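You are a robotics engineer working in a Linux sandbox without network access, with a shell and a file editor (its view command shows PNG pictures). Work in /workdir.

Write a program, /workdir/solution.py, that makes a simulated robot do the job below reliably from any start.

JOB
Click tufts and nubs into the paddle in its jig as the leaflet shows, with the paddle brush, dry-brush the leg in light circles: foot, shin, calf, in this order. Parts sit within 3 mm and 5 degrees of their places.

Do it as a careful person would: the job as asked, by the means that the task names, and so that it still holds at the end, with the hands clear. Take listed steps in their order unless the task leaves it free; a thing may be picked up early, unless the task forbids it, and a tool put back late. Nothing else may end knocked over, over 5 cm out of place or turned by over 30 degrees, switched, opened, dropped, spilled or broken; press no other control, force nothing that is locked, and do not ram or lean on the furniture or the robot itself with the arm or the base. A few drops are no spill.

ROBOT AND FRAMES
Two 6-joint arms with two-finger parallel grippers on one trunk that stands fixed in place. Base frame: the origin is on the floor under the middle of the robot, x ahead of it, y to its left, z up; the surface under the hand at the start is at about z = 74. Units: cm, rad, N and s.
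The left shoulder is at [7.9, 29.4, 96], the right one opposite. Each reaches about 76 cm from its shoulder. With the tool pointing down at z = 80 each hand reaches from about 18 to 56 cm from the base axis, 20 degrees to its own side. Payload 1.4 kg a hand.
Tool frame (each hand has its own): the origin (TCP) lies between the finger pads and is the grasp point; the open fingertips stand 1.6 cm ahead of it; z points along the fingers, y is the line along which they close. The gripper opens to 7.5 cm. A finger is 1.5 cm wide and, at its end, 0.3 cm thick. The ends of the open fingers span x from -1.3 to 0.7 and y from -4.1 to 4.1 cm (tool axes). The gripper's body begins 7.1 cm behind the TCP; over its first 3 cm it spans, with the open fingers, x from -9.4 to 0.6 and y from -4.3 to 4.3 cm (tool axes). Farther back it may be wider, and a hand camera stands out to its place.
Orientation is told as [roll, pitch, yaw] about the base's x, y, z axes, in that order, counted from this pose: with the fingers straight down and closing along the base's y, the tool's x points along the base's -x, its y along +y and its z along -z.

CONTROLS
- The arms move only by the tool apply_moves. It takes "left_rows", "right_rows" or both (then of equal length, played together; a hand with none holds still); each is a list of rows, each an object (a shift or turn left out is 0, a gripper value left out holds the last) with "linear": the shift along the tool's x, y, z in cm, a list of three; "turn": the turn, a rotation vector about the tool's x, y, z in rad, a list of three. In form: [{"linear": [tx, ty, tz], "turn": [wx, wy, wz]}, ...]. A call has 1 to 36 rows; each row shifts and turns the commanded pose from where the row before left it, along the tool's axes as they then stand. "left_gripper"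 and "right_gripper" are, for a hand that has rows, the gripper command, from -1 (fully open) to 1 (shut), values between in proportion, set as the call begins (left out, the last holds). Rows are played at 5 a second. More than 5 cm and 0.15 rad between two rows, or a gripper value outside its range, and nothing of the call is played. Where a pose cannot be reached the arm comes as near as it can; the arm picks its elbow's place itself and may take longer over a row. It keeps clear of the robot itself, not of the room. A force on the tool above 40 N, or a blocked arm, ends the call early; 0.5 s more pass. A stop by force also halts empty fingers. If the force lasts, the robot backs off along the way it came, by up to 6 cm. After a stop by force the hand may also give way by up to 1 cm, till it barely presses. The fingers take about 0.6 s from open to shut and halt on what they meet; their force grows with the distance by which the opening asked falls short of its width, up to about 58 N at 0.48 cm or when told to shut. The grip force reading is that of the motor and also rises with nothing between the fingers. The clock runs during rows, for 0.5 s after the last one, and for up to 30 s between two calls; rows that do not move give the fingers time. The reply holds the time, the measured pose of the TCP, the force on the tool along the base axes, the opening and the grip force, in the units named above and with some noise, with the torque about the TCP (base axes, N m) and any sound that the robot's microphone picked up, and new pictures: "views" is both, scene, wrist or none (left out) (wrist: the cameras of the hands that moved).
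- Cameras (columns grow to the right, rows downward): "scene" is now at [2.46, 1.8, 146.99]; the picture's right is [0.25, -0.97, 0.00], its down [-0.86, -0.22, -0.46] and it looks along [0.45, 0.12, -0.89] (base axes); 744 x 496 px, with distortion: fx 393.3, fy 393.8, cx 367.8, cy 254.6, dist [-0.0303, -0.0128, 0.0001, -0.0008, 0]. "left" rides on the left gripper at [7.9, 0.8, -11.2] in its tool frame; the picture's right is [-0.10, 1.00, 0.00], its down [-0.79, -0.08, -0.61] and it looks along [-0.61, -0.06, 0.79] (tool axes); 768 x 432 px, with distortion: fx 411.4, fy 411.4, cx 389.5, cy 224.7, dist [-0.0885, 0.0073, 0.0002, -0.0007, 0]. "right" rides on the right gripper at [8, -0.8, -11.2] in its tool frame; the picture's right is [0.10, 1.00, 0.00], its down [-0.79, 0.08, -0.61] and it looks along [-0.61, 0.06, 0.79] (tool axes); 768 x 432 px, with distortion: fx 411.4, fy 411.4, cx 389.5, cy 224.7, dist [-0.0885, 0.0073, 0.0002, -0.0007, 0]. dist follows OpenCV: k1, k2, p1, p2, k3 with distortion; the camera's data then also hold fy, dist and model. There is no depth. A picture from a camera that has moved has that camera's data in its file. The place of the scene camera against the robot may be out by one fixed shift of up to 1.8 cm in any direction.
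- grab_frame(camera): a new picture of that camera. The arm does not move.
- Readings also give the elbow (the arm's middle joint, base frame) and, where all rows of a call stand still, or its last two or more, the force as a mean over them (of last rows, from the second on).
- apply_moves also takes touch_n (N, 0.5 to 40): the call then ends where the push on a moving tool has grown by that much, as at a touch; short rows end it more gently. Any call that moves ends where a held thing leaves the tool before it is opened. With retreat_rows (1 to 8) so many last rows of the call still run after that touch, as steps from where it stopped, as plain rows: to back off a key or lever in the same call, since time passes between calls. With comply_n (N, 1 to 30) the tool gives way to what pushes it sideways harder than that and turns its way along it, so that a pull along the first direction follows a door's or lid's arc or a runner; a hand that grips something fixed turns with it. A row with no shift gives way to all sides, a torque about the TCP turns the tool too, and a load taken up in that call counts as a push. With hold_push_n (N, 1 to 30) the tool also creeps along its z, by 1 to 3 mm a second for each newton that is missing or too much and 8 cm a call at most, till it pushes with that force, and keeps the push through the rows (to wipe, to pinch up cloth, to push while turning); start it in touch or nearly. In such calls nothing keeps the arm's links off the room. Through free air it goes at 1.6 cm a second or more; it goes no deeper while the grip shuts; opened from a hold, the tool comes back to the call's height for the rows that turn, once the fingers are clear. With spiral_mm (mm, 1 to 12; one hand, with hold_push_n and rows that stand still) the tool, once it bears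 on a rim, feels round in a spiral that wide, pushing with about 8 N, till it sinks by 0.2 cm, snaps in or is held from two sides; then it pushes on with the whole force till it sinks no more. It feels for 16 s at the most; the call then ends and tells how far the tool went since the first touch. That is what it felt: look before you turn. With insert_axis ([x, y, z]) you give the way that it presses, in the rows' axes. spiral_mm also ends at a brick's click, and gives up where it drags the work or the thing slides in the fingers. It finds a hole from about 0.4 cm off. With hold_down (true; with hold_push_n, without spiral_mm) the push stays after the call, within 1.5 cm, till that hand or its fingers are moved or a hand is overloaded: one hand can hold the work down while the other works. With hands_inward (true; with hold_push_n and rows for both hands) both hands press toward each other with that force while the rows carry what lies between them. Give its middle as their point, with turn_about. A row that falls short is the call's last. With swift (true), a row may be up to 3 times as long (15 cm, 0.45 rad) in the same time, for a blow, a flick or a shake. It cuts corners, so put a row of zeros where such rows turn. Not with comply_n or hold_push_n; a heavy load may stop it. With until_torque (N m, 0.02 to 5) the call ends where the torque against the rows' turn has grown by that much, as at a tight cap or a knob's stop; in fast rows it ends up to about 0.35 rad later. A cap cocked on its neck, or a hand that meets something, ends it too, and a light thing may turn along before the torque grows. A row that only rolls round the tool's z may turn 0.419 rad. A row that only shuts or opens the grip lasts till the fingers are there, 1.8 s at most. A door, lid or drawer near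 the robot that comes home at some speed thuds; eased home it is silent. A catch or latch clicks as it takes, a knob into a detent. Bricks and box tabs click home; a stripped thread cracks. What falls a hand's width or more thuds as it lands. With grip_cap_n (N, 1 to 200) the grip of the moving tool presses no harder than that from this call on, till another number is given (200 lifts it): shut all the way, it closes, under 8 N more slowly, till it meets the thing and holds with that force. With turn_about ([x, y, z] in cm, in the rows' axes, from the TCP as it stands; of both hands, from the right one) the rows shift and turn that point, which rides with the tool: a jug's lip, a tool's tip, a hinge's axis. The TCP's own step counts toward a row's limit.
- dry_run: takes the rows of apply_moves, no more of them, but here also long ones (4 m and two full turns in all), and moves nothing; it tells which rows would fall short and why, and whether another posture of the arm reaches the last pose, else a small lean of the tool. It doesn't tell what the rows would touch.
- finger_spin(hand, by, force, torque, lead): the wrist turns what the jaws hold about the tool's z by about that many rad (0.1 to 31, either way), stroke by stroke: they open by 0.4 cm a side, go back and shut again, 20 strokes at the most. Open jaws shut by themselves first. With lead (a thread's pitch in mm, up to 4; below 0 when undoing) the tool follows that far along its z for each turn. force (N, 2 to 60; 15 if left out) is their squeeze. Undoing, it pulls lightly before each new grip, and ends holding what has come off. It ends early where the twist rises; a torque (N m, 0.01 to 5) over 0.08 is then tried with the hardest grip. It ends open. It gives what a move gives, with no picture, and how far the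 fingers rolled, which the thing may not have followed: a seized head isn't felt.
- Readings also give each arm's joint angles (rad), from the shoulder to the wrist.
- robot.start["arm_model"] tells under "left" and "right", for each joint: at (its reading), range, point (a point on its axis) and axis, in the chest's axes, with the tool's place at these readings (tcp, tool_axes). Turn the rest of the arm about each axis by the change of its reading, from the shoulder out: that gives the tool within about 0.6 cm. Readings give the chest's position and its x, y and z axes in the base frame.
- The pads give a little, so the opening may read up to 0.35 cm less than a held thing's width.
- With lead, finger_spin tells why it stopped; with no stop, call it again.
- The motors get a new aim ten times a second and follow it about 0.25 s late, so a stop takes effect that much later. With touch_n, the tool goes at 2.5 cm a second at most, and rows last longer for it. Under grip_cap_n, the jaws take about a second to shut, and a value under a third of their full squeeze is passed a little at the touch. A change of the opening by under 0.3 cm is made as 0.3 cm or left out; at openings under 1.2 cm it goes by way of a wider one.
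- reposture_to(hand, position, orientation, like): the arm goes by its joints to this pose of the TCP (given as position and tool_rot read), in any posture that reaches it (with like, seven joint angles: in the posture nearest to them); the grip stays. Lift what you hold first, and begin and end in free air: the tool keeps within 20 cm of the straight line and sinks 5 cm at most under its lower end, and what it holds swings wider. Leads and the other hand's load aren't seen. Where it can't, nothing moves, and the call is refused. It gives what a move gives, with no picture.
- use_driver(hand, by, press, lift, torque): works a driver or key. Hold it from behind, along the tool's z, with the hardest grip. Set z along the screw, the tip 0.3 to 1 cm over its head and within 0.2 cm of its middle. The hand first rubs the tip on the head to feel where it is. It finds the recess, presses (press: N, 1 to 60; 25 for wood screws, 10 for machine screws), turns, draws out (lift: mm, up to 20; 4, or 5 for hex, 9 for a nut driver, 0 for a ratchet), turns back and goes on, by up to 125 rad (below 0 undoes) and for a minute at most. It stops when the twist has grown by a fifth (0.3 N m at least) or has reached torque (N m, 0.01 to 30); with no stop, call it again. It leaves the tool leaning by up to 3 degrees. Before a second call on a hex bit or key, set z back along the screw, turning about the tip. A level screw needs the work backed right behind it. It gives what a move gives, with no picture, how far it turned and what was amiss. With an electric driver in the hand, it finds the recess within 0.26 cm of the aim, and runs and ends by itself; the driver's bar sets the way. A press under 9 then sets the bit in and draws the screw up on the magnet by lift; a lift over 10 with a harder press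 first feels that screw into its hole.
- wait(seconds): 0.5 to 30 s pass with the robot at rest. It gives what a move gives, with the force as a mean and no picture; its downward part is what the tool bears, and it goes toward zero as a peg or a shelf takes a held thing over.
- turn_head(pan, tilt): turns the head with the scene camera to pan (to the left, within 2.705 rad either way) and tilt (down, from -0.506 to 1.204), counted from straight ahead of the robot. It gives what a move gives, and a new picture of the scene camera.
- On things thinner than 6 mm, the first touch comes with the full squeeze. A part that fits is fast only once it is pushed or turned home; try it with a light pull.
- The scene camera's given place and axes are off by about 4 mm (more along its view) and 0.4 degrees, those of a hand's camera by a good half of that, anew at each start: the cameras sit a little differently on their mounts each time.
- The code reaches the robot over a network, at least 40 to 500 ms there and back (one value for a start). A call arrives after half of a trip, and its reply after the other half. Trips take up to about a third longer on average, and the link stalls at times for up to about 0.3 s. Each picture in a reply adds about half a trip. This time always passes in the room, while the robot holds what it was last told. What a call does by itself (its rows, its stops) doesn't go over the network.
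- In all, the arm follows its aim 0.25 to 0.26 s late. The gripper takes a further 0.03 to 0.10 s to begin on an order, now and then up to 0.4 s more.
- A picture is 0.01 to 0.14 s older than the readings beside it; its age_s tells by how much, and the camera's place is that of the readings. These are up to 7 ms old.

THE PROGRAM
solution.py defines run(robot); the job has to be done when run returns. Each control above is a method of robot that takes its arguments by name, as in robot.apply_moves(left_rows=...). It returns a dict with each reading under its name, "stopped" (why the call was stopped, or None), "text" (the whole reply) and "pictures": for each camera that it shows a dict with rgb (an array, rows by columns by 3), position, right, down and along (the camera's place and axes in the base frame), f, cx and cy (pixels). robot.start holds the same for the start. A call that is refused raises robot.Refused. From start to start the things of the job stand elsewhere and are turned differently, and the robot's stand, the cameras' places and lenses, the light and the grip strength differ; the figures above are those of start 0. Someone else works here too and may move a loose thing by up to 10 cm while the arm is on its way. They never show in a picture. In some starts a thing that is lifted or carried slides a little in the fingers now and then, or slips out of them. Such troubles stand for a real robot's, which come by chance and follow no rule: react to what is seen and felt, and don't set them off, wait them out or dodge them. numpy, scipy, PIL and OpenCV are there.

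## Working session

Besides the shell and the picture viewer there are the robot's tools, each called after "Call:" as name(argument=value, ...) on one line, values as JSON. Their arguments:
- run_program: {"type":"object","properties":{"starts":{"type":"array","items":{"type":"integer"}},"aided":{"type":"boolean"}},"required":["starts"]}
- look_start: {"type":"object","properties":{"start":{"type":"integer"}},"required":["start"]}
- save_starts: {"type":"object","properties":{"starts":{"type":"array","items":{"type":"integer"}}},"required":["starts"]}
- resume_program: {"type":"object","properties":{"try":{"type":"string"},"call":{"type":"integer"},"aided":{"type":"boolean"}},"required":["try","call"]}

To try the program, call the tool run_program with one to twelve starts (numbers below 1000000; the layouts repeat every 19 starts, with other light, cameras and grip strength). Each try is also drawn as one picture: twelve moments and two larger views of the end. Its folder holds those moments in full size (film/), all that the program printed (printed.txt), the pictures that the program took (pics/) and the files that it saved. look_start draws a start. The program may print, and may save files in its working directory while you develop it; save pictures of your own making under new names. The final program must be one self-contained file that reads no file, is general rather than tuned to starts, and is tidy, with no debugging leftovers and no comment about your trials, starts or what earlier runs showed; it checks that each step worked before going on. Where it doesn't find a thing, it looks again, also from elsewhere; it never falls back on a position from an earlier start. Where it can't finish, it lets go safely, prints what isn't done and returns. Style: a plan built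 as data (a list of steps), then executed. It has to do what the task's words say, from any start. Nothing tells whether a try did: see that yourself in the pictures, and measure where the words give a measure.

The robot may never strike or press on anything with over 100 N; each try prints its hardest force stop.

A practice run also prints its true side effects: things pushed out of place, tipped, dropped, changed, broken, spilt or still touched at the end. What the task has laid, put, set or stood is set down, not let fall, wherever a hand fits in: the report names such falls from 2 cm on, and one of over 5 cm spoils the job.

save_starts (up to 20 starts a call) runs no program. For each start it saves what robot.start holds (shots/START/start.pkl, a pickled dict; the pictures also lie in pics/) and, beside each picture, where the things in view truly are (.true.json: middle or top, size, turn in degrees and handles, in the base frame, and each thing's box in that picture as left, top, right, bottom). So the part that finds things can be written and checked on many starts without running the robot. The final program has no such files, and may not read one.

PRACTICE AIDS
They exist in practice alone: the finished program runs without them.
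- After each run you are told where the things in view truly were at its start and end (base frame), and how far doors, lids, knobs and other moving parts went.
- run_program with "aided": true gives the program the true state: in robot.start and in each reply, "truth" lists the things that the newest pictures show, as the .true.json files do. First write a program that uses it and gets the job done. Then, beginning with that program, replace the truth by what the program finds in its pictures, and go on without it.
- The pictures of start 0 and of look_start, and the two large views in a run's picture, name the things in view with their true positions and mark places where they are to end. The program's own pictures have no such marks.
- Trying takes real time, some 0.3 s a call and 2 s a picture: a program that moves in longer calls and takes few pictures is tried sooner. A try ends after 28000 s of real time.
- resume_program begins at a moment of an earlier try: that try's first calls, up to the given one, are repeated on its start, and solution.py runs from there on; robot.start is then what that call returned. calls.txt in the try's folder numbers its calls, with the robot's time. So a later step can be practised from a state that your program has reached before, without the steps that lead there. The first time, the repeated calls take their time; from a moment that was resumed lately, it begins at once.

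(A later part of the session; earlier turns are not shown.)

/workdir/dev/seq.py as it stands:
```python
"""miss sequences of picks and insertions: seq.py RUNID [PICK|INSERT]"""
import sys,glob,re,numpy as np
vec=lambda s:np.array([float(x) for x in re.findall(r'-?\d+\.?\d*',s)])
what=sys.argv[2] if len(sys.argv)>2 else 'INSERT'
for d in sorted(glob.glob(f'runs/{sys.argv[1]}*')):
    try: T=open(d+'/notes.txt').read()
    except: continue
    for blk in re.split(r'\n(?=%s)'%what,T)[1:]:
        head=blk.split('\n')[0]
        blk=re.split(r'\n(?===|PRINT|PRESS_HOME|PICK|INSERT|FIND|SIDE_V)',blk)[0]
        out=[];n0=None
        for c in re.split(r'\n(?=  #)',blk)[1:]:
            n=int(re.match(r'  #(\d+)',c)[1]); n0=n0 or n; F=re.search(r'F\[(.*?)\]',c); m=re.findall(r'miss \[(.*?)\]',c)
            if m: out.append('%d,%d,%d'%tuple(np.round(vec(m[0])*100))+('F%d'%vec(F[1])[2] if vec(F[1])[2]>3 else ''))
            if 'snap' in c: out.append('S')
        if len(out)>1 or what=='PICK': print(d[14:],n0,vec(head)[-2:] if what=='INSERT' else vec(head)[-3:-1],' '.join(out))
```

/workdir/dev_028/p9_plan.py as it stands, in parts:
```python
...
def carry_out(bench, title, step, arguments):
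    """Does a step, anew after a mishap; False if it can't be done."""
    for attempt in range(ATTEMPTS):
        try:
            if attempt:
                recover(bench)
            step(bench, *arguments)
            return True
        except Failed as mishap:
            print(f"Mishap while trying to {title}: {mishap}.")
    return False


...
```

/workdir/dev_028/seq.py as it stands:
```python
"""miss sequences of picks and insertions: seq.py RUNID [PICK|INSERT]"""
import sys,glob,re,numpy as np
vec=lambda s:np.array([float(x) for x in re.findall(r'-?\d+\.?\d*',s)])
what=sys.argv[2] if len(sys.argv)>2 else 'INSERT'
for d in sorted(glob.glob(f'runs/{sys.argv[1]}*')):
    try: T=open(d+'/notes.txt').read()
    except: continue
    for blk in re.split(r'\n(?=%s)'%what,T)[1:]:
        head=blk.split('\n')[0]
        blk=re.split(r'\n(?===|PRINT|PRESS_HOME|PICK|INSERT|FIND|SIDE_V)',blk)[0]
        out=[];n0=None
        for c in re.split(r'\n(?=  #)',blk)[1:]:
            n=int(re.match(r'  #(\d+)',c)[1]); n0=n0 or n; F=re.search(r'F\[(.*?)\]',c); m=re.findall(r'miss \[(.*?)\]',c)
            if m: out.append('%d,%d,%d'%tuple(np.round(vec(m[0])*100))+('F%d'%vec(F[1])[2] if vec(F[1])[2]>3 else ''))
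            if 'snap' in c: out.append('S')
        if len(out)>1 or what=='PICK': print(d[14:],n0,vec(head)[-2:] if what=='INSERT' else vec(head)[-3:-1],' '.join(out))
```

```bash
cd /workdir; python3 dev/seq.py 031 | grep -v " S$" | cut -c1-200; grep -c SIDE_VIEW runs/031_*/notes.txt | tr '\n' ' '; for s in 40 27 41 43 74 54 45 48 39; do echo "=== $s"; awk '/DROP/{f=1} f' runs/031_start$s/notes.txt | awk '/LET_GO/{exit} /^  #/{n=$1} /DROP|HEAD|WAY|PRINT|BRUSH False/{print n,$0} /TRUTH/&&p{print n,$0} {p=/ 0\.[0-9][0-9] 0\.[0-9][0-9] 0\.[0-9][0-9]$/||/BRUSH False/}' | sed 's/  */ /g; s/0\././g; s/Mishap while trying to//' | cut -c1-150 | head -14; done
```

```text
27 14 [0.01 0.27] -14,21,-259 0,26,-119 7,6,-118 -1,6,-54F4 2,4,-17 2,3,-13F3 S 0,6,-12
27 27 [-0.    0.28] -7,15,-266 -5,-10,-123 9,0,-118 3,3,-34 3,3,-11F7 S 0,4,-11
27 39 [0.   0.28] 9,-2,-238 -1,-8,-136 5,-3,-42 2,0,-12F10 S -1,4,-18
27 50 [-0.01  0.29] 8,28,-247 7,4,-126 8,1,-33 7,1,-15F6 S 6,9,-19
27 61 [0.88 0.28] 17,39,-241 -17,-2,-120 -16,-2,-115 11,-2,-126 7,1,-32 3,2,-10F4 S 2,0,-13
27 75 [-0.76  0.27] 7,23,-256 -6,-1,-136 0,2,-50F4 6,0,-10 1,0,-9F4 S 2,6,-7
27 88 [-0.26  0.27] 3,-5,-255 -8,1,-125 3,-1,-27 3,0,-12F6 S 4,4,-23
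27 99 [0.37 0.27] -5,29,-265 -12,1,-122 4,-2,-125 0,0,-56F3 3,3,-24 3,2,-14F6 S 2,5,-13
27 112 [0.24 0.29] -1,27,-249 -7,2,-132 0,1,-24 -1,2,-12F9 S -3,12,-16
27 123 [-0.13  0.3 ] 4,8,-259 -12,2,-132 -13,-9,-131 -3,6,-124 1,6,-27 1,6,-14F8 S -6,12,-17
27 136 [0.38 0.3 ] -1,16,-262 0,2,-122 6,1,-30 5,1,-13F10 S 1,4,-20
27 148 [-0.26  0.4 ] 6,6,-253 -5,-6,-144 -5,4,-69F9 8,-2,-20 7,-3,-17F7 S 5,8,-20
39 13 [-0.    0.35] 2,-28,-248 -6,-4,-124 1,1,-55F3 8,1,-16 5,1,-15F4 S -1,-5,-17
39 25 [0.13 0.28] -11,10,-266 3,1,-123 3,2,-45 3,2,-10F11 S -6,-6,-21F3
39 37 [0.13 0.42] 7,18,-265 12,-11,-113 -7,-4,-122 -1,0,-56F5 5,2,-18 3,2,-14F7 S 2,-5,-19
39 51 [0.   0.41] 25,-9,-252 -1,7,-122 -13,10,-79F5 -16,12,-77F6 -18,13,-77F9
39 75 [0.75 0.5 ] 35,23,-261 -14,7,-125 12,-5,-79 -11,-5,-135 -9,-3,-74F5 -9,-2,-72F6 -8,-2,-72F6
39 99 [-0.51  0.34] 48,22,-254 -7,-13,-104 -4,-7,-110 -2,-3,-44 -2,-1,-5F8 S 0,-12,-10
39 113 [-0.13  0.28] -13,23,-257 -10,-4,-133 -1,0,-120 5,0,-44 2,0,-12F6 S 0,-1,-17
39 126 [0.5 0.3] -8,28,-252 5,-20,-119 1,-9,-138 6,1,-44 6,2,-16F7 S 1,-14,-23
39 138 [0.24 0.31] 15,27,-210 -7,-3,-144 -2,1,-29 -2,1,-11F6 S -2,1,-10F3
39 149 [-0.    0.31] 8,-12,-253 -4,16,-118 18,10,-108 -2,-7,-130 -2,5,-36 -1,7,-9F10 S -6,-3,-17F3
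39 163 [0.39 0.29] 2,9,-257 -10,1,-124 9,-4,-120 6,1,-31 7,1,-14F7 S 4,-5,-14F3
39 175 [-0.27  0.64] 16,-20,-254 -5,5,-122 -56,18,-82F6
40 15 [-0.01  0.52] -17,-12,-305 0,-7,-120 -3,-1,-51 -2,2,-11F8 S -18,-3,-19
40 27 [0.01 0.63] 6,-24,-251 -3,9,-123 -3,1,-122 -2,1,-55F3 4,1,-16 3,1,-16F4 S 1,-3,-16
40 42 [-0.28  0.55] 4,39,-200 -3,14,-103 -30,-23,-132 -1,-11,-126 6,1,-46 -2,0,-12F5 S -13,0,-26
40 57 [0.   0.59] 19,2,-257 -10,6,-140 -6,0,-121 7,-5,-30 6,-5,-14F7 S -24,-5,-21
40 70 [0.   0.68] 34,19,-296 -5,-6,-135 3,-4,-56F4 1,-1,-54F6 2,2,-15F3 -1,2,-14F7 S -9,-6,-16F3
40 83 [-0.25  0.54] -1,-5,-257 -10,0,-140 -2,-2,-115 -2,0,-51F3 -3,2,-8F8 S -8,-4,-8F3
40 98 [-0.01  0.53] -7,28,-237 19,27,-106 -3,2,-117 8,3,-27 4,1,-13F4 S -15,10,-13
40 112 [-0.26  0.35] -5,13,-250 -18,19,-137 16,-16,-85 -3,2,-124 -2,2,-52 -9,8,3F3 S -12,8,9
40 127 [-0.25  0.63] 15,30,-212 13,15,-91 -31,6,-138 -15,-8,-138 -6,7,-131 1,4,-24 -2,3,-9F4 S -11,5,-13
40 143 [0.26 0.45] 17,23,-261 8,-4,-131 -9,3,-134 1,-1,-20 1,-1,-12F7 S -12,-10,-14
40 158 [-0.24  0.48] 12,27,-221 0,1,-105 -17,-12,-77F4 -48,-35,-78
40 180 [-0.39  0.56] -4,15,-202 4,21,-120 -2,12,-116 -3,9,-126 -13,-2,-72F3 -15,-2,-70F12 -8,2,-45F4 1,3,-4F5 S 3,6,-20
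41 14 [-0.    0.28] -1,15,-269 -14,15,-114 -14,5,-132 -3,11,-124 5,0,-34 5,1,-12F7 S -4,-2,-15
41 27 [0.25 0.28] 18,10,-235 -14,9,-138 -5,-1,-121 1,-3,-21 1,-2,-10F8 S -3,-4,-8
41 39 [0.38 0.3 ] 17,30,-236 -21,-3,-139 6,9,-120 -10,1,-117 3,-1,-41 3,1,-12F9 S -1,-1,-14
41 52 [-0.    0.29] 24,8,-260 4,8,-123 7,-1,-30 6,-1,-12F6 S 8,16,-9
41 63 [-1.25  0.27] 0,-2,-236 10,2,-138 -9,1,-128 -2,-1,-50 5,-2,-6F11 S -7,-10,-6
41 76 [-0.51  0.27] -2,11,-259 -16,-9,-138 -9,3,-119 -5,2,-36 0,2,0F7 S -6,4,1
41 88 [0.   0.26] 9,-1,-257 5,4,-101 4,1,-41 5,0,-12F10 S 4,4,-16
41 99 [-0.25  0.37] 0,2,-250 -10,-1,-123 11,-7,-117 1,5,-114 2,-1,-36 2,-1,-10F11 S -2,-3,-9F4
41 113 [0.51 0.3 ] 34,13,-252 -15,13,-121 8,4,-115 2,3,-26 1,3,-12F10 S -8,0,-9F3
41 125 [0.   0.28] 2,-7,-253 7,0,-124 -1,0,-50 -1,0,-10F13 S -5,4,-12F4
41 136 [0.63 0.27] 17,23,-239 1,-2,-113 6,2,-32 5,1,-14F8 S 4,-5,-13F5
41 147 [-0.01  0.51] 26,6,-219 -23,17,-126 -10,-5,-125 8,-6,-29 6,-4,-14F13 S 3,-17,-10F5
43 13 [0.   0.29] -19,20,-264 -1,0,-131 4,-2,-36 3,-2,-14F10 S 3,2,-15F3
43 24 [0.25 0.3 ] -12,19,-279 8,5,-115 4,-1,-117 7,2,-30 6,2,-13F8 S 0,5,-15
43 37 [0.25 0.27] 28,22,-238 -15,-7,-125 9,-7,-127 -4,4,-125 5,2,-27 3,2,-11F11 S -9,-2,-8
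43 50 [0.   0.28] 42,-13,-263 7,3,-109 8,0,-41 7,0,-13F8 S 1,-9,-20
43 61 [1.   0.27] 36,26,-263 -23,6,-109 -46,18,-115 18,-13,-131 17,-6,-123 9,-4,-80 0,-1,-26 2,-1,-6F6 S 0,6,-6
43 76 [-0.63  0.27] -12,9,-278 12,-1,-100 -14,-6,-130 3,-5,-132 0,5,-26 0,5,-2F5 S -3,1,3
43 89 [-0.13  0.29] 0,-12,-262 0,-10,-128 5,-4,-123 6,-3,-31 5,-2,-14F11 S 2,-1,-19F4
43 101 [0.51 0.28] 20,30,-252 -10,5,-138 -2,-4,-139 6,1,-25 6,2,-14F10 S 2,-4,-16
43 113 [0.37 0.28] 57,44,-246 -16,-12,-119 -10,-6,-135 -10,-6,-129 3,-1,-28 2,-1,-15F6 S 1,6,-19
43 127 [-0.    0.28] 10,5,-274 6,6,-118 0,4,-20 1,5,-11F7 S -3,5,-10
43 138 [0.5  0.29] 26,11,-247 4,-7,-109 5,1,-37 5,1,-14F13 S 1,0,-13
43 149 [-0.    0.37] 9,-2,-260 -3,-4,-119 9,-4,-31 8,-2,-16F13 S 4,-7,-24
45 13 [-0.    0.26] -3,4,-262 2,8,-125 -5,8,-59F3 -3,1,-35 3,0,-13F9 S -4,-6,-16
45 26 [0.13 0.26] -10,7,-277 4,4,-121 6,3,-28 5,3,-13F7 S 7,-7,-14
45 37 [0.13 0.27] 5,4,-252 1,6,-121 3,2,-15 3,2,-13F6 S 6,0,-11
45 49 [-0.    0.29] 27,16,-283 3,1,-120 10,-1,-25 9,-1,-16F8 S 1,-18,-24F3
45 60 [1.01 0.26] 18,24,-249 3,1,-117 1,2,-32 1,3,-9F4 S -2,-10,-12
45 71 [-0.63  0.28] 2,-3,-278 -8,13,-124 -13,1,-112 10,4,-118 5,1,-49F3 4,1,-9 6,-1,-9 S 3,-5,-5
45 86 [-0.25  0.27] 7,-12,-247 4,-5,-116 2,-1,-38 2,-1,-11F8 S 3,8,-17
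45 98 [0.   0.37] 3,-8,-251 -1,5,-132 5,1,-35 4,2,-12F7 S 3,-5,-11
45 109 [0.25 0.29] 14,5,-241 -8,1,-129 -1,1,-35 2,0,-10F11 S -2,7,-15F4
45 120 [-0.    0.28] 11,-2,-263 -13,1,-130 5,4,-110 1,5,-34 2,6,-12F10 S 0,2,-17
45 132 [0.38 0.29] 11,12,-247 2,7,-115 9,4,-33 8,3,-12F9 S 2,0,-10F5
45 143 [-0.26  0.49] 23,9,-249 0,3,-116 3,-2,-61F8 7,-2,-16 6,-2,-15F9 S 3,-2,-11F3
48 13 [0.   0.49] -25,16,-275 -1,5,-135 9,0,-17 5,2,-16F4 S -7,7,-19
48 24 [0.14 0.6 ] 21,8,-254 -10,-2,-112 -4,-5,-127 -3,2,-52F4 -1,0,-32 -2,1,-13F8 S -13,-21,-13F3
48 39 [-0.27  0.52] -12,20,-221 13,26,-113 -27,-27,-135 10,23,-115 -1,15,-120 18,22,-61 5,2,-25 3,0,-14F4 S -18,11,-27
48 56 [-0.    0.56] 44,7,-210 -14,1,-175 0,-5,-108 8,-5,-16 8,-6,-17 S -6,-10,-18
48 69 [0.76 0.66] 28,61,-272 -16,-20,-128 -6,-15,-134 -6,6,-90 2,-2,-21 -4,-1,-6F6 S -8,-5,-10
48 82 [-0.25  0.52] 27,17,-269 -29,9,-115 15,-16,-101 14,3,-134 4,4,-117 -4,9,-50 -4,3,-4F9 S -15,4,-10
48 98 [-0.    0.48] 40,37,-192 -23,-8,-144 16,9,-88 -3,10,-132 -1,3,-37 0,2,-12F6 S 2,8,-10
48 114 [-0.25  0.31] 11,12,-234 -21,12,-149 -18,5,-120 0,-3,-131 2,-3,-30 -3,-1,-7F5 S -4,-6,-4F4
48 131 [-0.25  0.58] 31,40,-179 -26,-17,-167 4,-1,-116 1,1,-33 -1,0,-9 S -9,10,-8
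48 148 [0.13 0.42] 15,16,-223 -9,6,-149 -4,-4,-142 -4,0,-51 -4,-1,-9F10 S -12,-2,-16
48 162 [-0.24  0.47] 22,20,-202 -7,-7,-150 -5,11,-126 10,6,-111 -2,-4,-64 4,-1,-13F10 S 6,-7,-19
48 175 [-0.14  0.53] 12,18,-206 -10,-2,-141 9,1,-109 4,3,-44 3,3,-16F7 S 0,4,-29
53 12 [-0.    0.27] -16,35,-279 -18,0,-117 -7,-1,-139 1,2,-34 2,1,-13F6 S -1,-8,-15
53 25 [0.25 0.26] -20,32,-259 -2,2,-123 6,-1,-33 4,0,-10F8 S 0,3,-14
53 36 [0.25 0.41] -15,50,-258 -17,-10,-138 -6,-6,-126 -1,-2,-56F7 8,2,-14F3 5,3,-14F6 S 4,7,-9
53 49 [-0.    0.29] 59,18,-266 -7,-10,-143 15,-6,-94 -10,2,-147 4,-1,-52 4,-1,-10F11 S -3,-1,-18
53 63 [0.88 0.27] 23,35,-259 0,3,-109 4,0,-4F3 2,1,-5F3 S 1,1,-5
53 74 [-0.5   0.28] -40,35,-292 -13,-7,-140 -8,-9,-108 -28,-3,-126 23,0,-133 3,3,-93 1,3,-39 0,3,0F7 S -4,-3,-2
53 89 [-0.01  0.28] -9,26,-264 4,-6,-130 1,-4,-43 -1,-2,-8F9 S -5,-6,-12F4
53 101 [-0.    0.46] -40,33,-274 -10,-9,-128 -3,-9,-122 3,-3,-36 2,0,-12F10 S -5,-2,-16F3
53 114 [0.5  0.29] 39,13,-251 -12,5,-138 3,-2,-115 1,3,-35 0,3,-14F11 S 1,7,-17
53 127 [0.   0.27] -11,14,-289 -23,5,-128 -10,16,-119 4,-2,-124 0,1,-25 0,1,-10F9 S -4,-2,-18F3
53 141 [0.64 0.38] -17,35,-261 -4,-3,-122 8,0,-32 6,2,-14F10 S 9,17,-18F3
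54 13 [-0.    0.38] 14,-13,-249 -11,11,-130 -1,5,-134 1,2,-41 1,3,-12F10 S -19,0,-27
54 26 [0.12 0.24] 17,26,-257 6,-14,-121 8,-2,-104 2,1,-39 3,2,-10F6 S 3,8,-13
54 38 [0.13 0.46] -6,23,-268 1,-10,-136 6,-5,-115 0,-2,-36 -1,2,-10F10 S -5,1,-14
54 50 [-0.    0.48] 21,-2,-258 -4,1,-135 6,0,-33 3,-3,-13F6 S -6,-8,-23
54 61 [0.87 0.61] 18,39,-257 4,-4,-126 3,3,-32 3,3,-14F6 S -2,-11,-21
54 72 [-0.25  0.39] 58,9,-243 6,8,-137 -2,-1,-124 -9,6,-65 4,-1,1F7 S 3,-12,-11F3
54 84 [-0.12  0.26] 12,-5,-234 -14,7,-146 8,0,-108 2,1,-29 1,2,-10F6 S 0,-7,-20
54 97 [0.51 0.27] -11,15,-261 5,-2,-133 2,1,-34 2,1,-12F5 S 1,-3,-14
54 108 [0.38 0.36] 17,15,-246 -14,6,-145 -8,-8,-132 -3,0,-132 0,2,-42 1,2,-18F7 S -11,-16,-20
54 121 [0.14 0.71] 5,12,-283 -1,-14,-127 2,-11,-136 5,3,-116 0,6,-83F11 -9,8,-83F9 -18,8,-84F6
54 155 [0.37 0.27] 7,30,-250 7,3,-113 6,4,-41 5,3,-10F10 S 7,11,-14
54 166 [-0.13  0.29] 16,7,-252 2,1,-124 2,2,-47 2,2,-8F7 S -3,1,-13
74 13 [-0.    0.28] -23,6,-303 -2,-11,-113 -7,0,-120 0,1,-31 0,1,-12F8 S -5,-2,-15
74 25 [0.38 0.38] 21,11,-242 -3,6,-130 2,3,-50 0,2,-11F9 S -8,-1,-14
74 38 [-0.25  0.48] -16,39,-199 5,20,-103 1,8,-118 -4,1,-57F3 2,2,-26 2,1,-15F3 S -5,-5,-22
74 54 [0.   0.43] 19,-1,-262 -12,1,-143 -5,1,-137 5,-3,-24 4,-3,-12F8 S -9,-7,-27
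74 67 [1.01 0.38] 10,31,-271 -10,-1,-128 -17,-9,-126 9,-6,-112 -10,5,-55 -4,1,-2F9 S -14,-11,-7
74 80 [-0.38  0.28] 10,-15,-254 -14,4,-145 -11,1,-132 1,3,-127 3,1,-25 -2,3,-4F4 S -9,5,-1
74 95 [0.01 0.48] 12,38,-217 6,2,-123 0,-1,-38 -1,-1,-9F9 S -9,-6,-12
74 109 [-0.25  0.29] 11,0,-268 3,-3,-119 -2,-1,-42 -3,0,-6F9 S -1,-1,-9
74 120 [0.5  0.29] 17,4,-243 -5,-3,-141 -5,2,-36 -7,4,-10F9 S -12,-13,-10
74 131 [-0.   0.3] 17,-15,-262 -6,7,-120 -2,4,-129 -1,2,-16 -1,2,-4F7 S -8,7,-7
74 145 [-0.25  0.42] 9,20,-206 -1,15,-116 -13,5,-110 14,2,-114 -3,-6,-126 0,-4,-35 -9,-5,-2F8 S -22,-2,-17
74 160 [-0.25  0.53] 25,18,-204 -1,8,-129 7,1,-38 2,0,-13F6 S -8,-11,-19
runs/031_start27/notes.txt:0 runs/031_start39/notes.txt:3 runs/031_start40/notes.txt:1 runs/031_start41/notes.txt:0 runs/031_start43/notes.txt:0 runs/031_start45/notes.txt:0 runs/031_start48/notes.txt:0 runs/031_start53/notes.txt:0 runs/031_start54/notes.txt:2 runs/031_start74/notes.txt:0 === 40
 DROP 0
#218 HEAD [-3.50 1.00 78.20] -1.4 -1.0
#219 TRUTH [48.8, 21.7, 82.5] 180 [81.7, 83.3] dir [.17 -.98 .00] mine [-7.74 16.67 82.39] 178.6 [.16 -.99 .02]
#219 WAY False -15.8 .4 0
#221 BRUSH False .23 [-.00 .00 .00 .00 .00 .00]
#221 TRUTH [48.8, 21.7, 82.5] 180 [81.7, 83.3] dir [.17 -.98 .00] mine [-7.86 16.65 81.83] 178.5 [.17 -.99 .02]
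#224 BRUSH False .16 [-.00 -.00 .00 .00 .00 .00]
#224 TRUTH [49.2, 22.0, 84.3] 163 [79.8, 88.9] dir [.16 -.94 -.30] mine [-7.68 16.69 86.08] 179.2 [.17 -.99 .01]
#226 BRUSH False .07 [-.00 -.00 .00 .00 .00 .00]
#226 TRUTH [41.7, 5.9, 96.8] 85 [83.0, 11.7] dir [-.07 -.27 -.96] mine [-18.09 3.40 98.23] 121.0 [-.56 .11 -.82]
#226 PRINT  hold: the right hand's camera doesn't find the brush.
#233 BRUSH False .08 [-.00 -.00 .00 .00 .00 .00]
#233 TRUTH [42.0, 6.2, 97.4] 85 [83.5, 111.2] dir [-.05 -.26 -.96] mine [-17.63 3.71 98.62] 12.9 [-.55 .12 -.82]
#233 PRINT  hold: the right hand's camera doesn't find the brush.
=== 27
 DROP 4
#186 HEAD [-8.50 1.00 78.20] -2.01 -1.0
#187 TRUTH [44.5, 31.9, 79.9] 167 [77.5, 82.3] dir [-.40 -.92 -.05] mine [-6.85 6.71 8.01] 167.5 [-.41 -.91 -.04]
#187 WAY False -18.2 -.4 0
#202 BRUSH False .3 [-.00 .00 -.00 .00 .00 .00]
#202 TRUTH [38.5, 7.5, 97.6] 102 [83.8, 111.3] dir [-.35 -.11 -.93] mine [-12.30 -18.17 97.32] 101.7 [-.34 -.11 -.93]
#207 DROP 0
#213 HEAD [-1.00 13.00 78.20] -.79 -1.0
#214 TRUTH [41.9, 41.2, 82.5] 180 [81.7, 83.3] dir [.68 -.73 .00] mine [-9.19 15.90 82.00] 178.6 [.67 -.74 .01]
#214 WAY False -15.8 .4 0
#222 BRUSH False .31 [.00 .00 -.00 .00 .00 .00]
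#222 TRUTH [36.2, 8.5, 98.7] 120 [86.2, 111.1] dir [-.54 .12 -.83] mine [-13.44 -17.92 98.42] 119.3 [-.53 .12 -.84]
#222 PRINT  hold: the right hand's camera doesn't find the brush.
#229 BRUSH False .13 [.00 .00 -.00 .00 .00 .00]
=== 41
 DROP 0
#184 HEAD [-3.50 12.00 78.20] -1.13 -1.0
#185 TRUTH [37.4, 31.8, 82.5] 180 [81.7, 83.3] dir [.40 -.92 .00] mine [-9.04 16.77 82.91] 178.8 [.39 -.92 .01]
#185 WAY False -15.8 .4 0
#190 BRUSH False .48 [.00 .00 -.00 .00 .00 .00]
#190 TRUTH [37.5, 32.0, 86.9] 179 [86.0, 87.8] dir [.40 -.91 -.02] mine [-9.33 17.36 86.04] 179.4 [.40 -.92 .01]
#192 BRUSH False .39 [.00 -.00 -.00 .00 .00 .00]
#192 TRUTH [37.9, 8.4, 98.0] 119 [85.4, 11.5] dir [-.54 .10 -.84] mine [-6.97 -7.67 97.89] 119.3 [-.54 .10 -.83]
#192 PRINT  hold: the right hand's camera doesn't find the brush.
#199 BRUSH False .36 [.00 -.00 -.00 .00 .00 .00]
#199 TRUTH [37.7, 8.6, 98.2] 118 [85.6, 11.7] dir [-.54 .09 -.84] mine [-7.19 -7.16 98.19] 12.4 [-.55 .11 -.83]
#199 PRINT  hold: the right hand's camera doesn't find the brush.
=== 43
 DROP 0
#184 HEAD [-2.00 11.50 78.20] -1.05 -1.0
#185 TRUTH [37.6, 36.4, 82.5] 180 [81.7, 83.3] dir [.50 -.87 .00] mine [-8.54 16.21 82.14] 178.6 [.50 -.87 .02]
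#185 WAY False -15.8 .4 0
#186 BRUSH False .49 [.00 .00 .00 .00 .00 .00]
#186 TRUTH [37.6, 36.4, 82.5] 180 [81.7, 83.3] dir [.50 -.87 .00] mine [-8.54 16.21 82.14] 178.6 [.50 -.87 .02]
#187 BRUSH False .49 [.00 .00 .00 .00 .00 .00]
#187 TRUTH [37.6, 36.4, 82.5] 180 [81.7, 83.3] dir [.50 -.87 .00] mine [-8.54 16.21 82.14] 178.6 [.50 -.87 .02]
#190 BRUSH False .49 [.00 -.00 .00 .00 .00 .00]
#190 TRUTH [38.1, 36.7, 87.1] 179 [86.2, 88.0] dir [.50 -.86 -.02] mine [-8.29 16.45 86.87] 179.2 [.49 -.87 .01]
#194 BRUSH False .47 [-.00 -.00 .00 .00 .00 .00]
#194 TRUTH [38.1, 8.1, 98.4] 119 [85.9, 11.9] dir [-.52 .10 -.85] mine [-8.44 -11.86 98.38] 118.6 [-.57 .04 -.82]
#203 BRUSH False .39 [-.00 -.00 .00 .00 .00 .00]
#203 TRUTH [38.8, 7.8, 97.2] 102 [83.5, 11.9] dir [-.33 -.09 -.94] mine [-6.80 -13.18 96.76] 101.6 [-.33 -.11 -.94]
=== 74
 DROP 4
#196 HEAD [-1.00 5.00 78.20] -1.66 -1.0
#197 TRUTH [49.4, 21.7, 8.0] 180 [79.1, 8.8] dir [-.14 -.99 .02] mine [-1.88 11.45 8.00] 179.4 [-.14 -.99 .01]
#197 WAY False -15.8 .4 0
#204 BRUSH False .33 [-.00 -.00 .00 .00 .00 .00]
#204 TRUTH [38.0, 9.2, 98.0] 124 [86.1, 109.9] dir [-.63 .09 -.77] mine [-11.63 -2.03 98.25] 12.0 [-.55 .11 -.83]
#204 PRINT  hold: the right hand's camera doesn't find the brush.
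#211 BRUSH False .32 [-.00 -.00 .00 .00 .00 .00]
#211 TRUTH [38.2, 9.2, 98.1] 123 [86.2, 11.1] dir [-.62 .07 -.78] mine [-11.27 -1.84 98.21] 119.9 [-.54 .11 -.84]
#211 PRINT  hold: the right hand's camera doesn't find the brush.
=== 54
 DROP 2
#202 HEAD [-24.00 -6.00 78.20] -1.75 1.0
#203 TRUTH [34.5, 21.8, 76.5] 23 [73.8, 79.2] dir [-.14 -.99 -.03] mine [-21.91 1.50 76.66] 24.3 [-.13 -.99 -.04]
#203 WAY True -15.5 .4 -.2
#207 PRINT  hold: stopped in row 1 (left hand): the force on the tool passed its limit at 40 N (the readings are from after the stop).
#213 HEAD [-26.00 -6.00 78.20] -1.83 1.0
#214 TRUTH [33.4, 21.7, 76.0] 19 [73.0, 79.1] dir [-.23 -.97 -.09] mine [-23.06 1.46 76.12] 2.0 [-.22 -.97 -.08]
#214 WAY True -15.5 .4 -.2
#218 PRINT  hold: stopped in row 1 (left hand): the force on the tool passed its limit at 40 N (the readings are from after the stop).
=== 45
 DROP 0
#180 HEAD [-2.50 12.00 78.20] -.96 -1.0
#181 TRUTH [42.0, 36.2, 82.5] 180 [81.7, 83.3] dir [.57 -.82 .00] mine [-9.66 16.30 82.92] 178.9 [.56 -.83 .01]
#181 WAY False -15.8 .4 0
#186 BRUSH False .46 [-.00 .00 -.00 .00 .00 .00]
#186 TRUTH [42.2, 36.4, 87.0] 180 [86.1, 87.8] dir [.57 -.82 .00] mine [-9.79 16.79 86.56] 179.7 [.57 -.82 .00]
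#197 BRUSH False .41 [.00 -.00 .00 .00 .00 .00]
#197 TRUTH [39.7, 8.3, 97.4] 103 [83.7, 111.1] dir [-.33 -.09 -.94] mine [-11.04 -12.31 96.96] 102.4 [-.33 -.10 -.94]
#202 DROP 1
#209 HEAD [-2.50 17.50 78.20] -.61 -1.0
#210 TRUTH [4.2, 39.4, 82.5] 180 [81.7, 83.4] dir [.80 -.61 -.02] mine [-11.37 19.49 82.86] 178.6 [.79 -.62 .01]
#210 WAY False -15.8 .4 0
#215 BRUSH False .28 [.00 -.00 .00 .00 .00 .00]
#215 TRUTH [4.1, 39.6, 86.6] 178 [85.3, 88.0] dir [.79 -.61 -.04] mine [-11.69 2.07 86.92] 178.4 [.79 -.61 -.01]
=== 48
 DROP 2
#214 HEAD [-9.00 9.50 78.20] 2.97 1.0
#217 HEAD [-9.00 9.50 78.20] 2.97 1.0
#220 HEAD [-9.00 9.50 78.20] 2.97 1.0
#221 TRUTH [54.1, 13.7, 77.8] 38 [73.6, 82.1] dir [-.99 .14 .09] mine [-2.41 8.35 77.85] 34.4 [-.99 .14 .10]
#221 PRINT  hold: the brush lies so that the hand can't take it.
#226 HEAD [-9.00 9.50 78.20] 2.97 1.0
#229 HEAD [-9.00 9.50 78.20] 2.97 1.0
#232 HEAD [-9.00 9.50 78.20] 2.97 1.0
#236 HEAD [-9.50 9.50 78.20] 2.97 1.0
#237 TRUTH [54.1, 13.7, 77.8] 38 [73.6, 82.1] dir [-.99 .14 .09] mine [-2.44 8.46 77.90] 37.7 [-.99 .14 .09]
#237 PRINT  hold: the brush lies so that the hand can't take it.
=== 39
 DROP 3
#222 HEAD [-17.50 4.00 78.20] .0 1.0
#225 HEAD [-17.50 4.00 78.20] .0 1.0
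#228 HEAD [-6.50 9.50 78.20] -1.48 1.0
#231 HEAD [-18.50 39.00 78.20] 3.14 -1.0
#236 HEAD [-17.50 4.00 78.20] .0 1.0
#238 PRINT  hold: the head camera doesn't find what it looks for.
#242 HEAD [-17.50 4.00 78.20] .0 1.0
#245 HEAD [-18.00 4.00 78.20] .0 1.0
#248 HEAD [-5.50 27.50 78.20] 1.48 1.0
#251 HEAD [-18.50 39.00 78.20] 3.14 -1.0
#254 HEAD [-28.00 -23.50 78.20] 1.57 1.0
#258 HEAD [-17.50 4.00 78.20] .0 1.0
#260 PRINT  hold: the head camera doesn't find what it looks for.
```

```bash
cd /workdir; ls; ls dev; wc -l dev/p*.py
```

```text
dev
dev_016
dev_024
dev_028
old
pics
runs
shots
solution.py
start0
v
an10.py
an11.py
an12.py
an13.py
an14.py
an15.py
an16.py
an17.py
an18.py
an19.py
an2.py
an20.py
an21.py
an22.py
an23.py
an24.py
an25.py
an26.py
an27.py
an28.py
an3.py
an4.py
an40.py
an41.py
an5.py
an6.py
an7.py
an8.py
an9.py
ba.py
build.sh
col.py
dbg.py
e1.py
e10.py
e11.py
e12.py
e13.py
e14.py
e15.py
e16.py
e17.py
e2.py
e3.py
e4.py
e5.py
e6.py
e7.py
e8.py
e9.py
ed.py
held.pkl
ins.py
ins2.py
ins3.py
j.pkl
j2.pkl
jl.py
k.py
k1.pkl
k2.pkl
legviews.pkl
lib0.py
mock.py
n.py
nudges.pkl
o.sh
p1_geometry.py
p2_vision.py
p3_arm.py
p4_bench.py
p5_assembly.py
p6_brush.py
p7_leg.py
p8_mishaps.py
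p9_plan.py
plot.py
r0.py
rb.py
reach.py
refine.py
replay.py
s.py
seq.py
sheet.py
smoke.py
sv2.py
sv3.py
sv4.py
sv_025.pkl
sv_collect.py
sv_show.py
t1.py
t10.py
t11.py
t12.py
t13.py
t14.py
t15.py
t16.py
t17.py
t18.py
t19.py
t2.py
t20.py
t21.py
t22.py
t23.py
t24.py
t3.py
t30.py
t31.py
t32.py
t33.py
t34.py
t35.py
t36.py
t4.py
t5.py
t6.py
t7.py
t8.py
t9.py
tt.py
views.pkl
z_debug.py
  215 dev/p1_geometry.py
  152 dev/p2_vision.py
  240 dev/p3_arm.py
  243 dev/p4_bench.py
  325 dev/p5_assembly.py
  188 dev/p6_brush.py
  108 dev/p7_leg.py
  320 dev/p8_mishaps.py
   40 dev/p9_plan.py
   17 dev/plot.py
 1848 total
```

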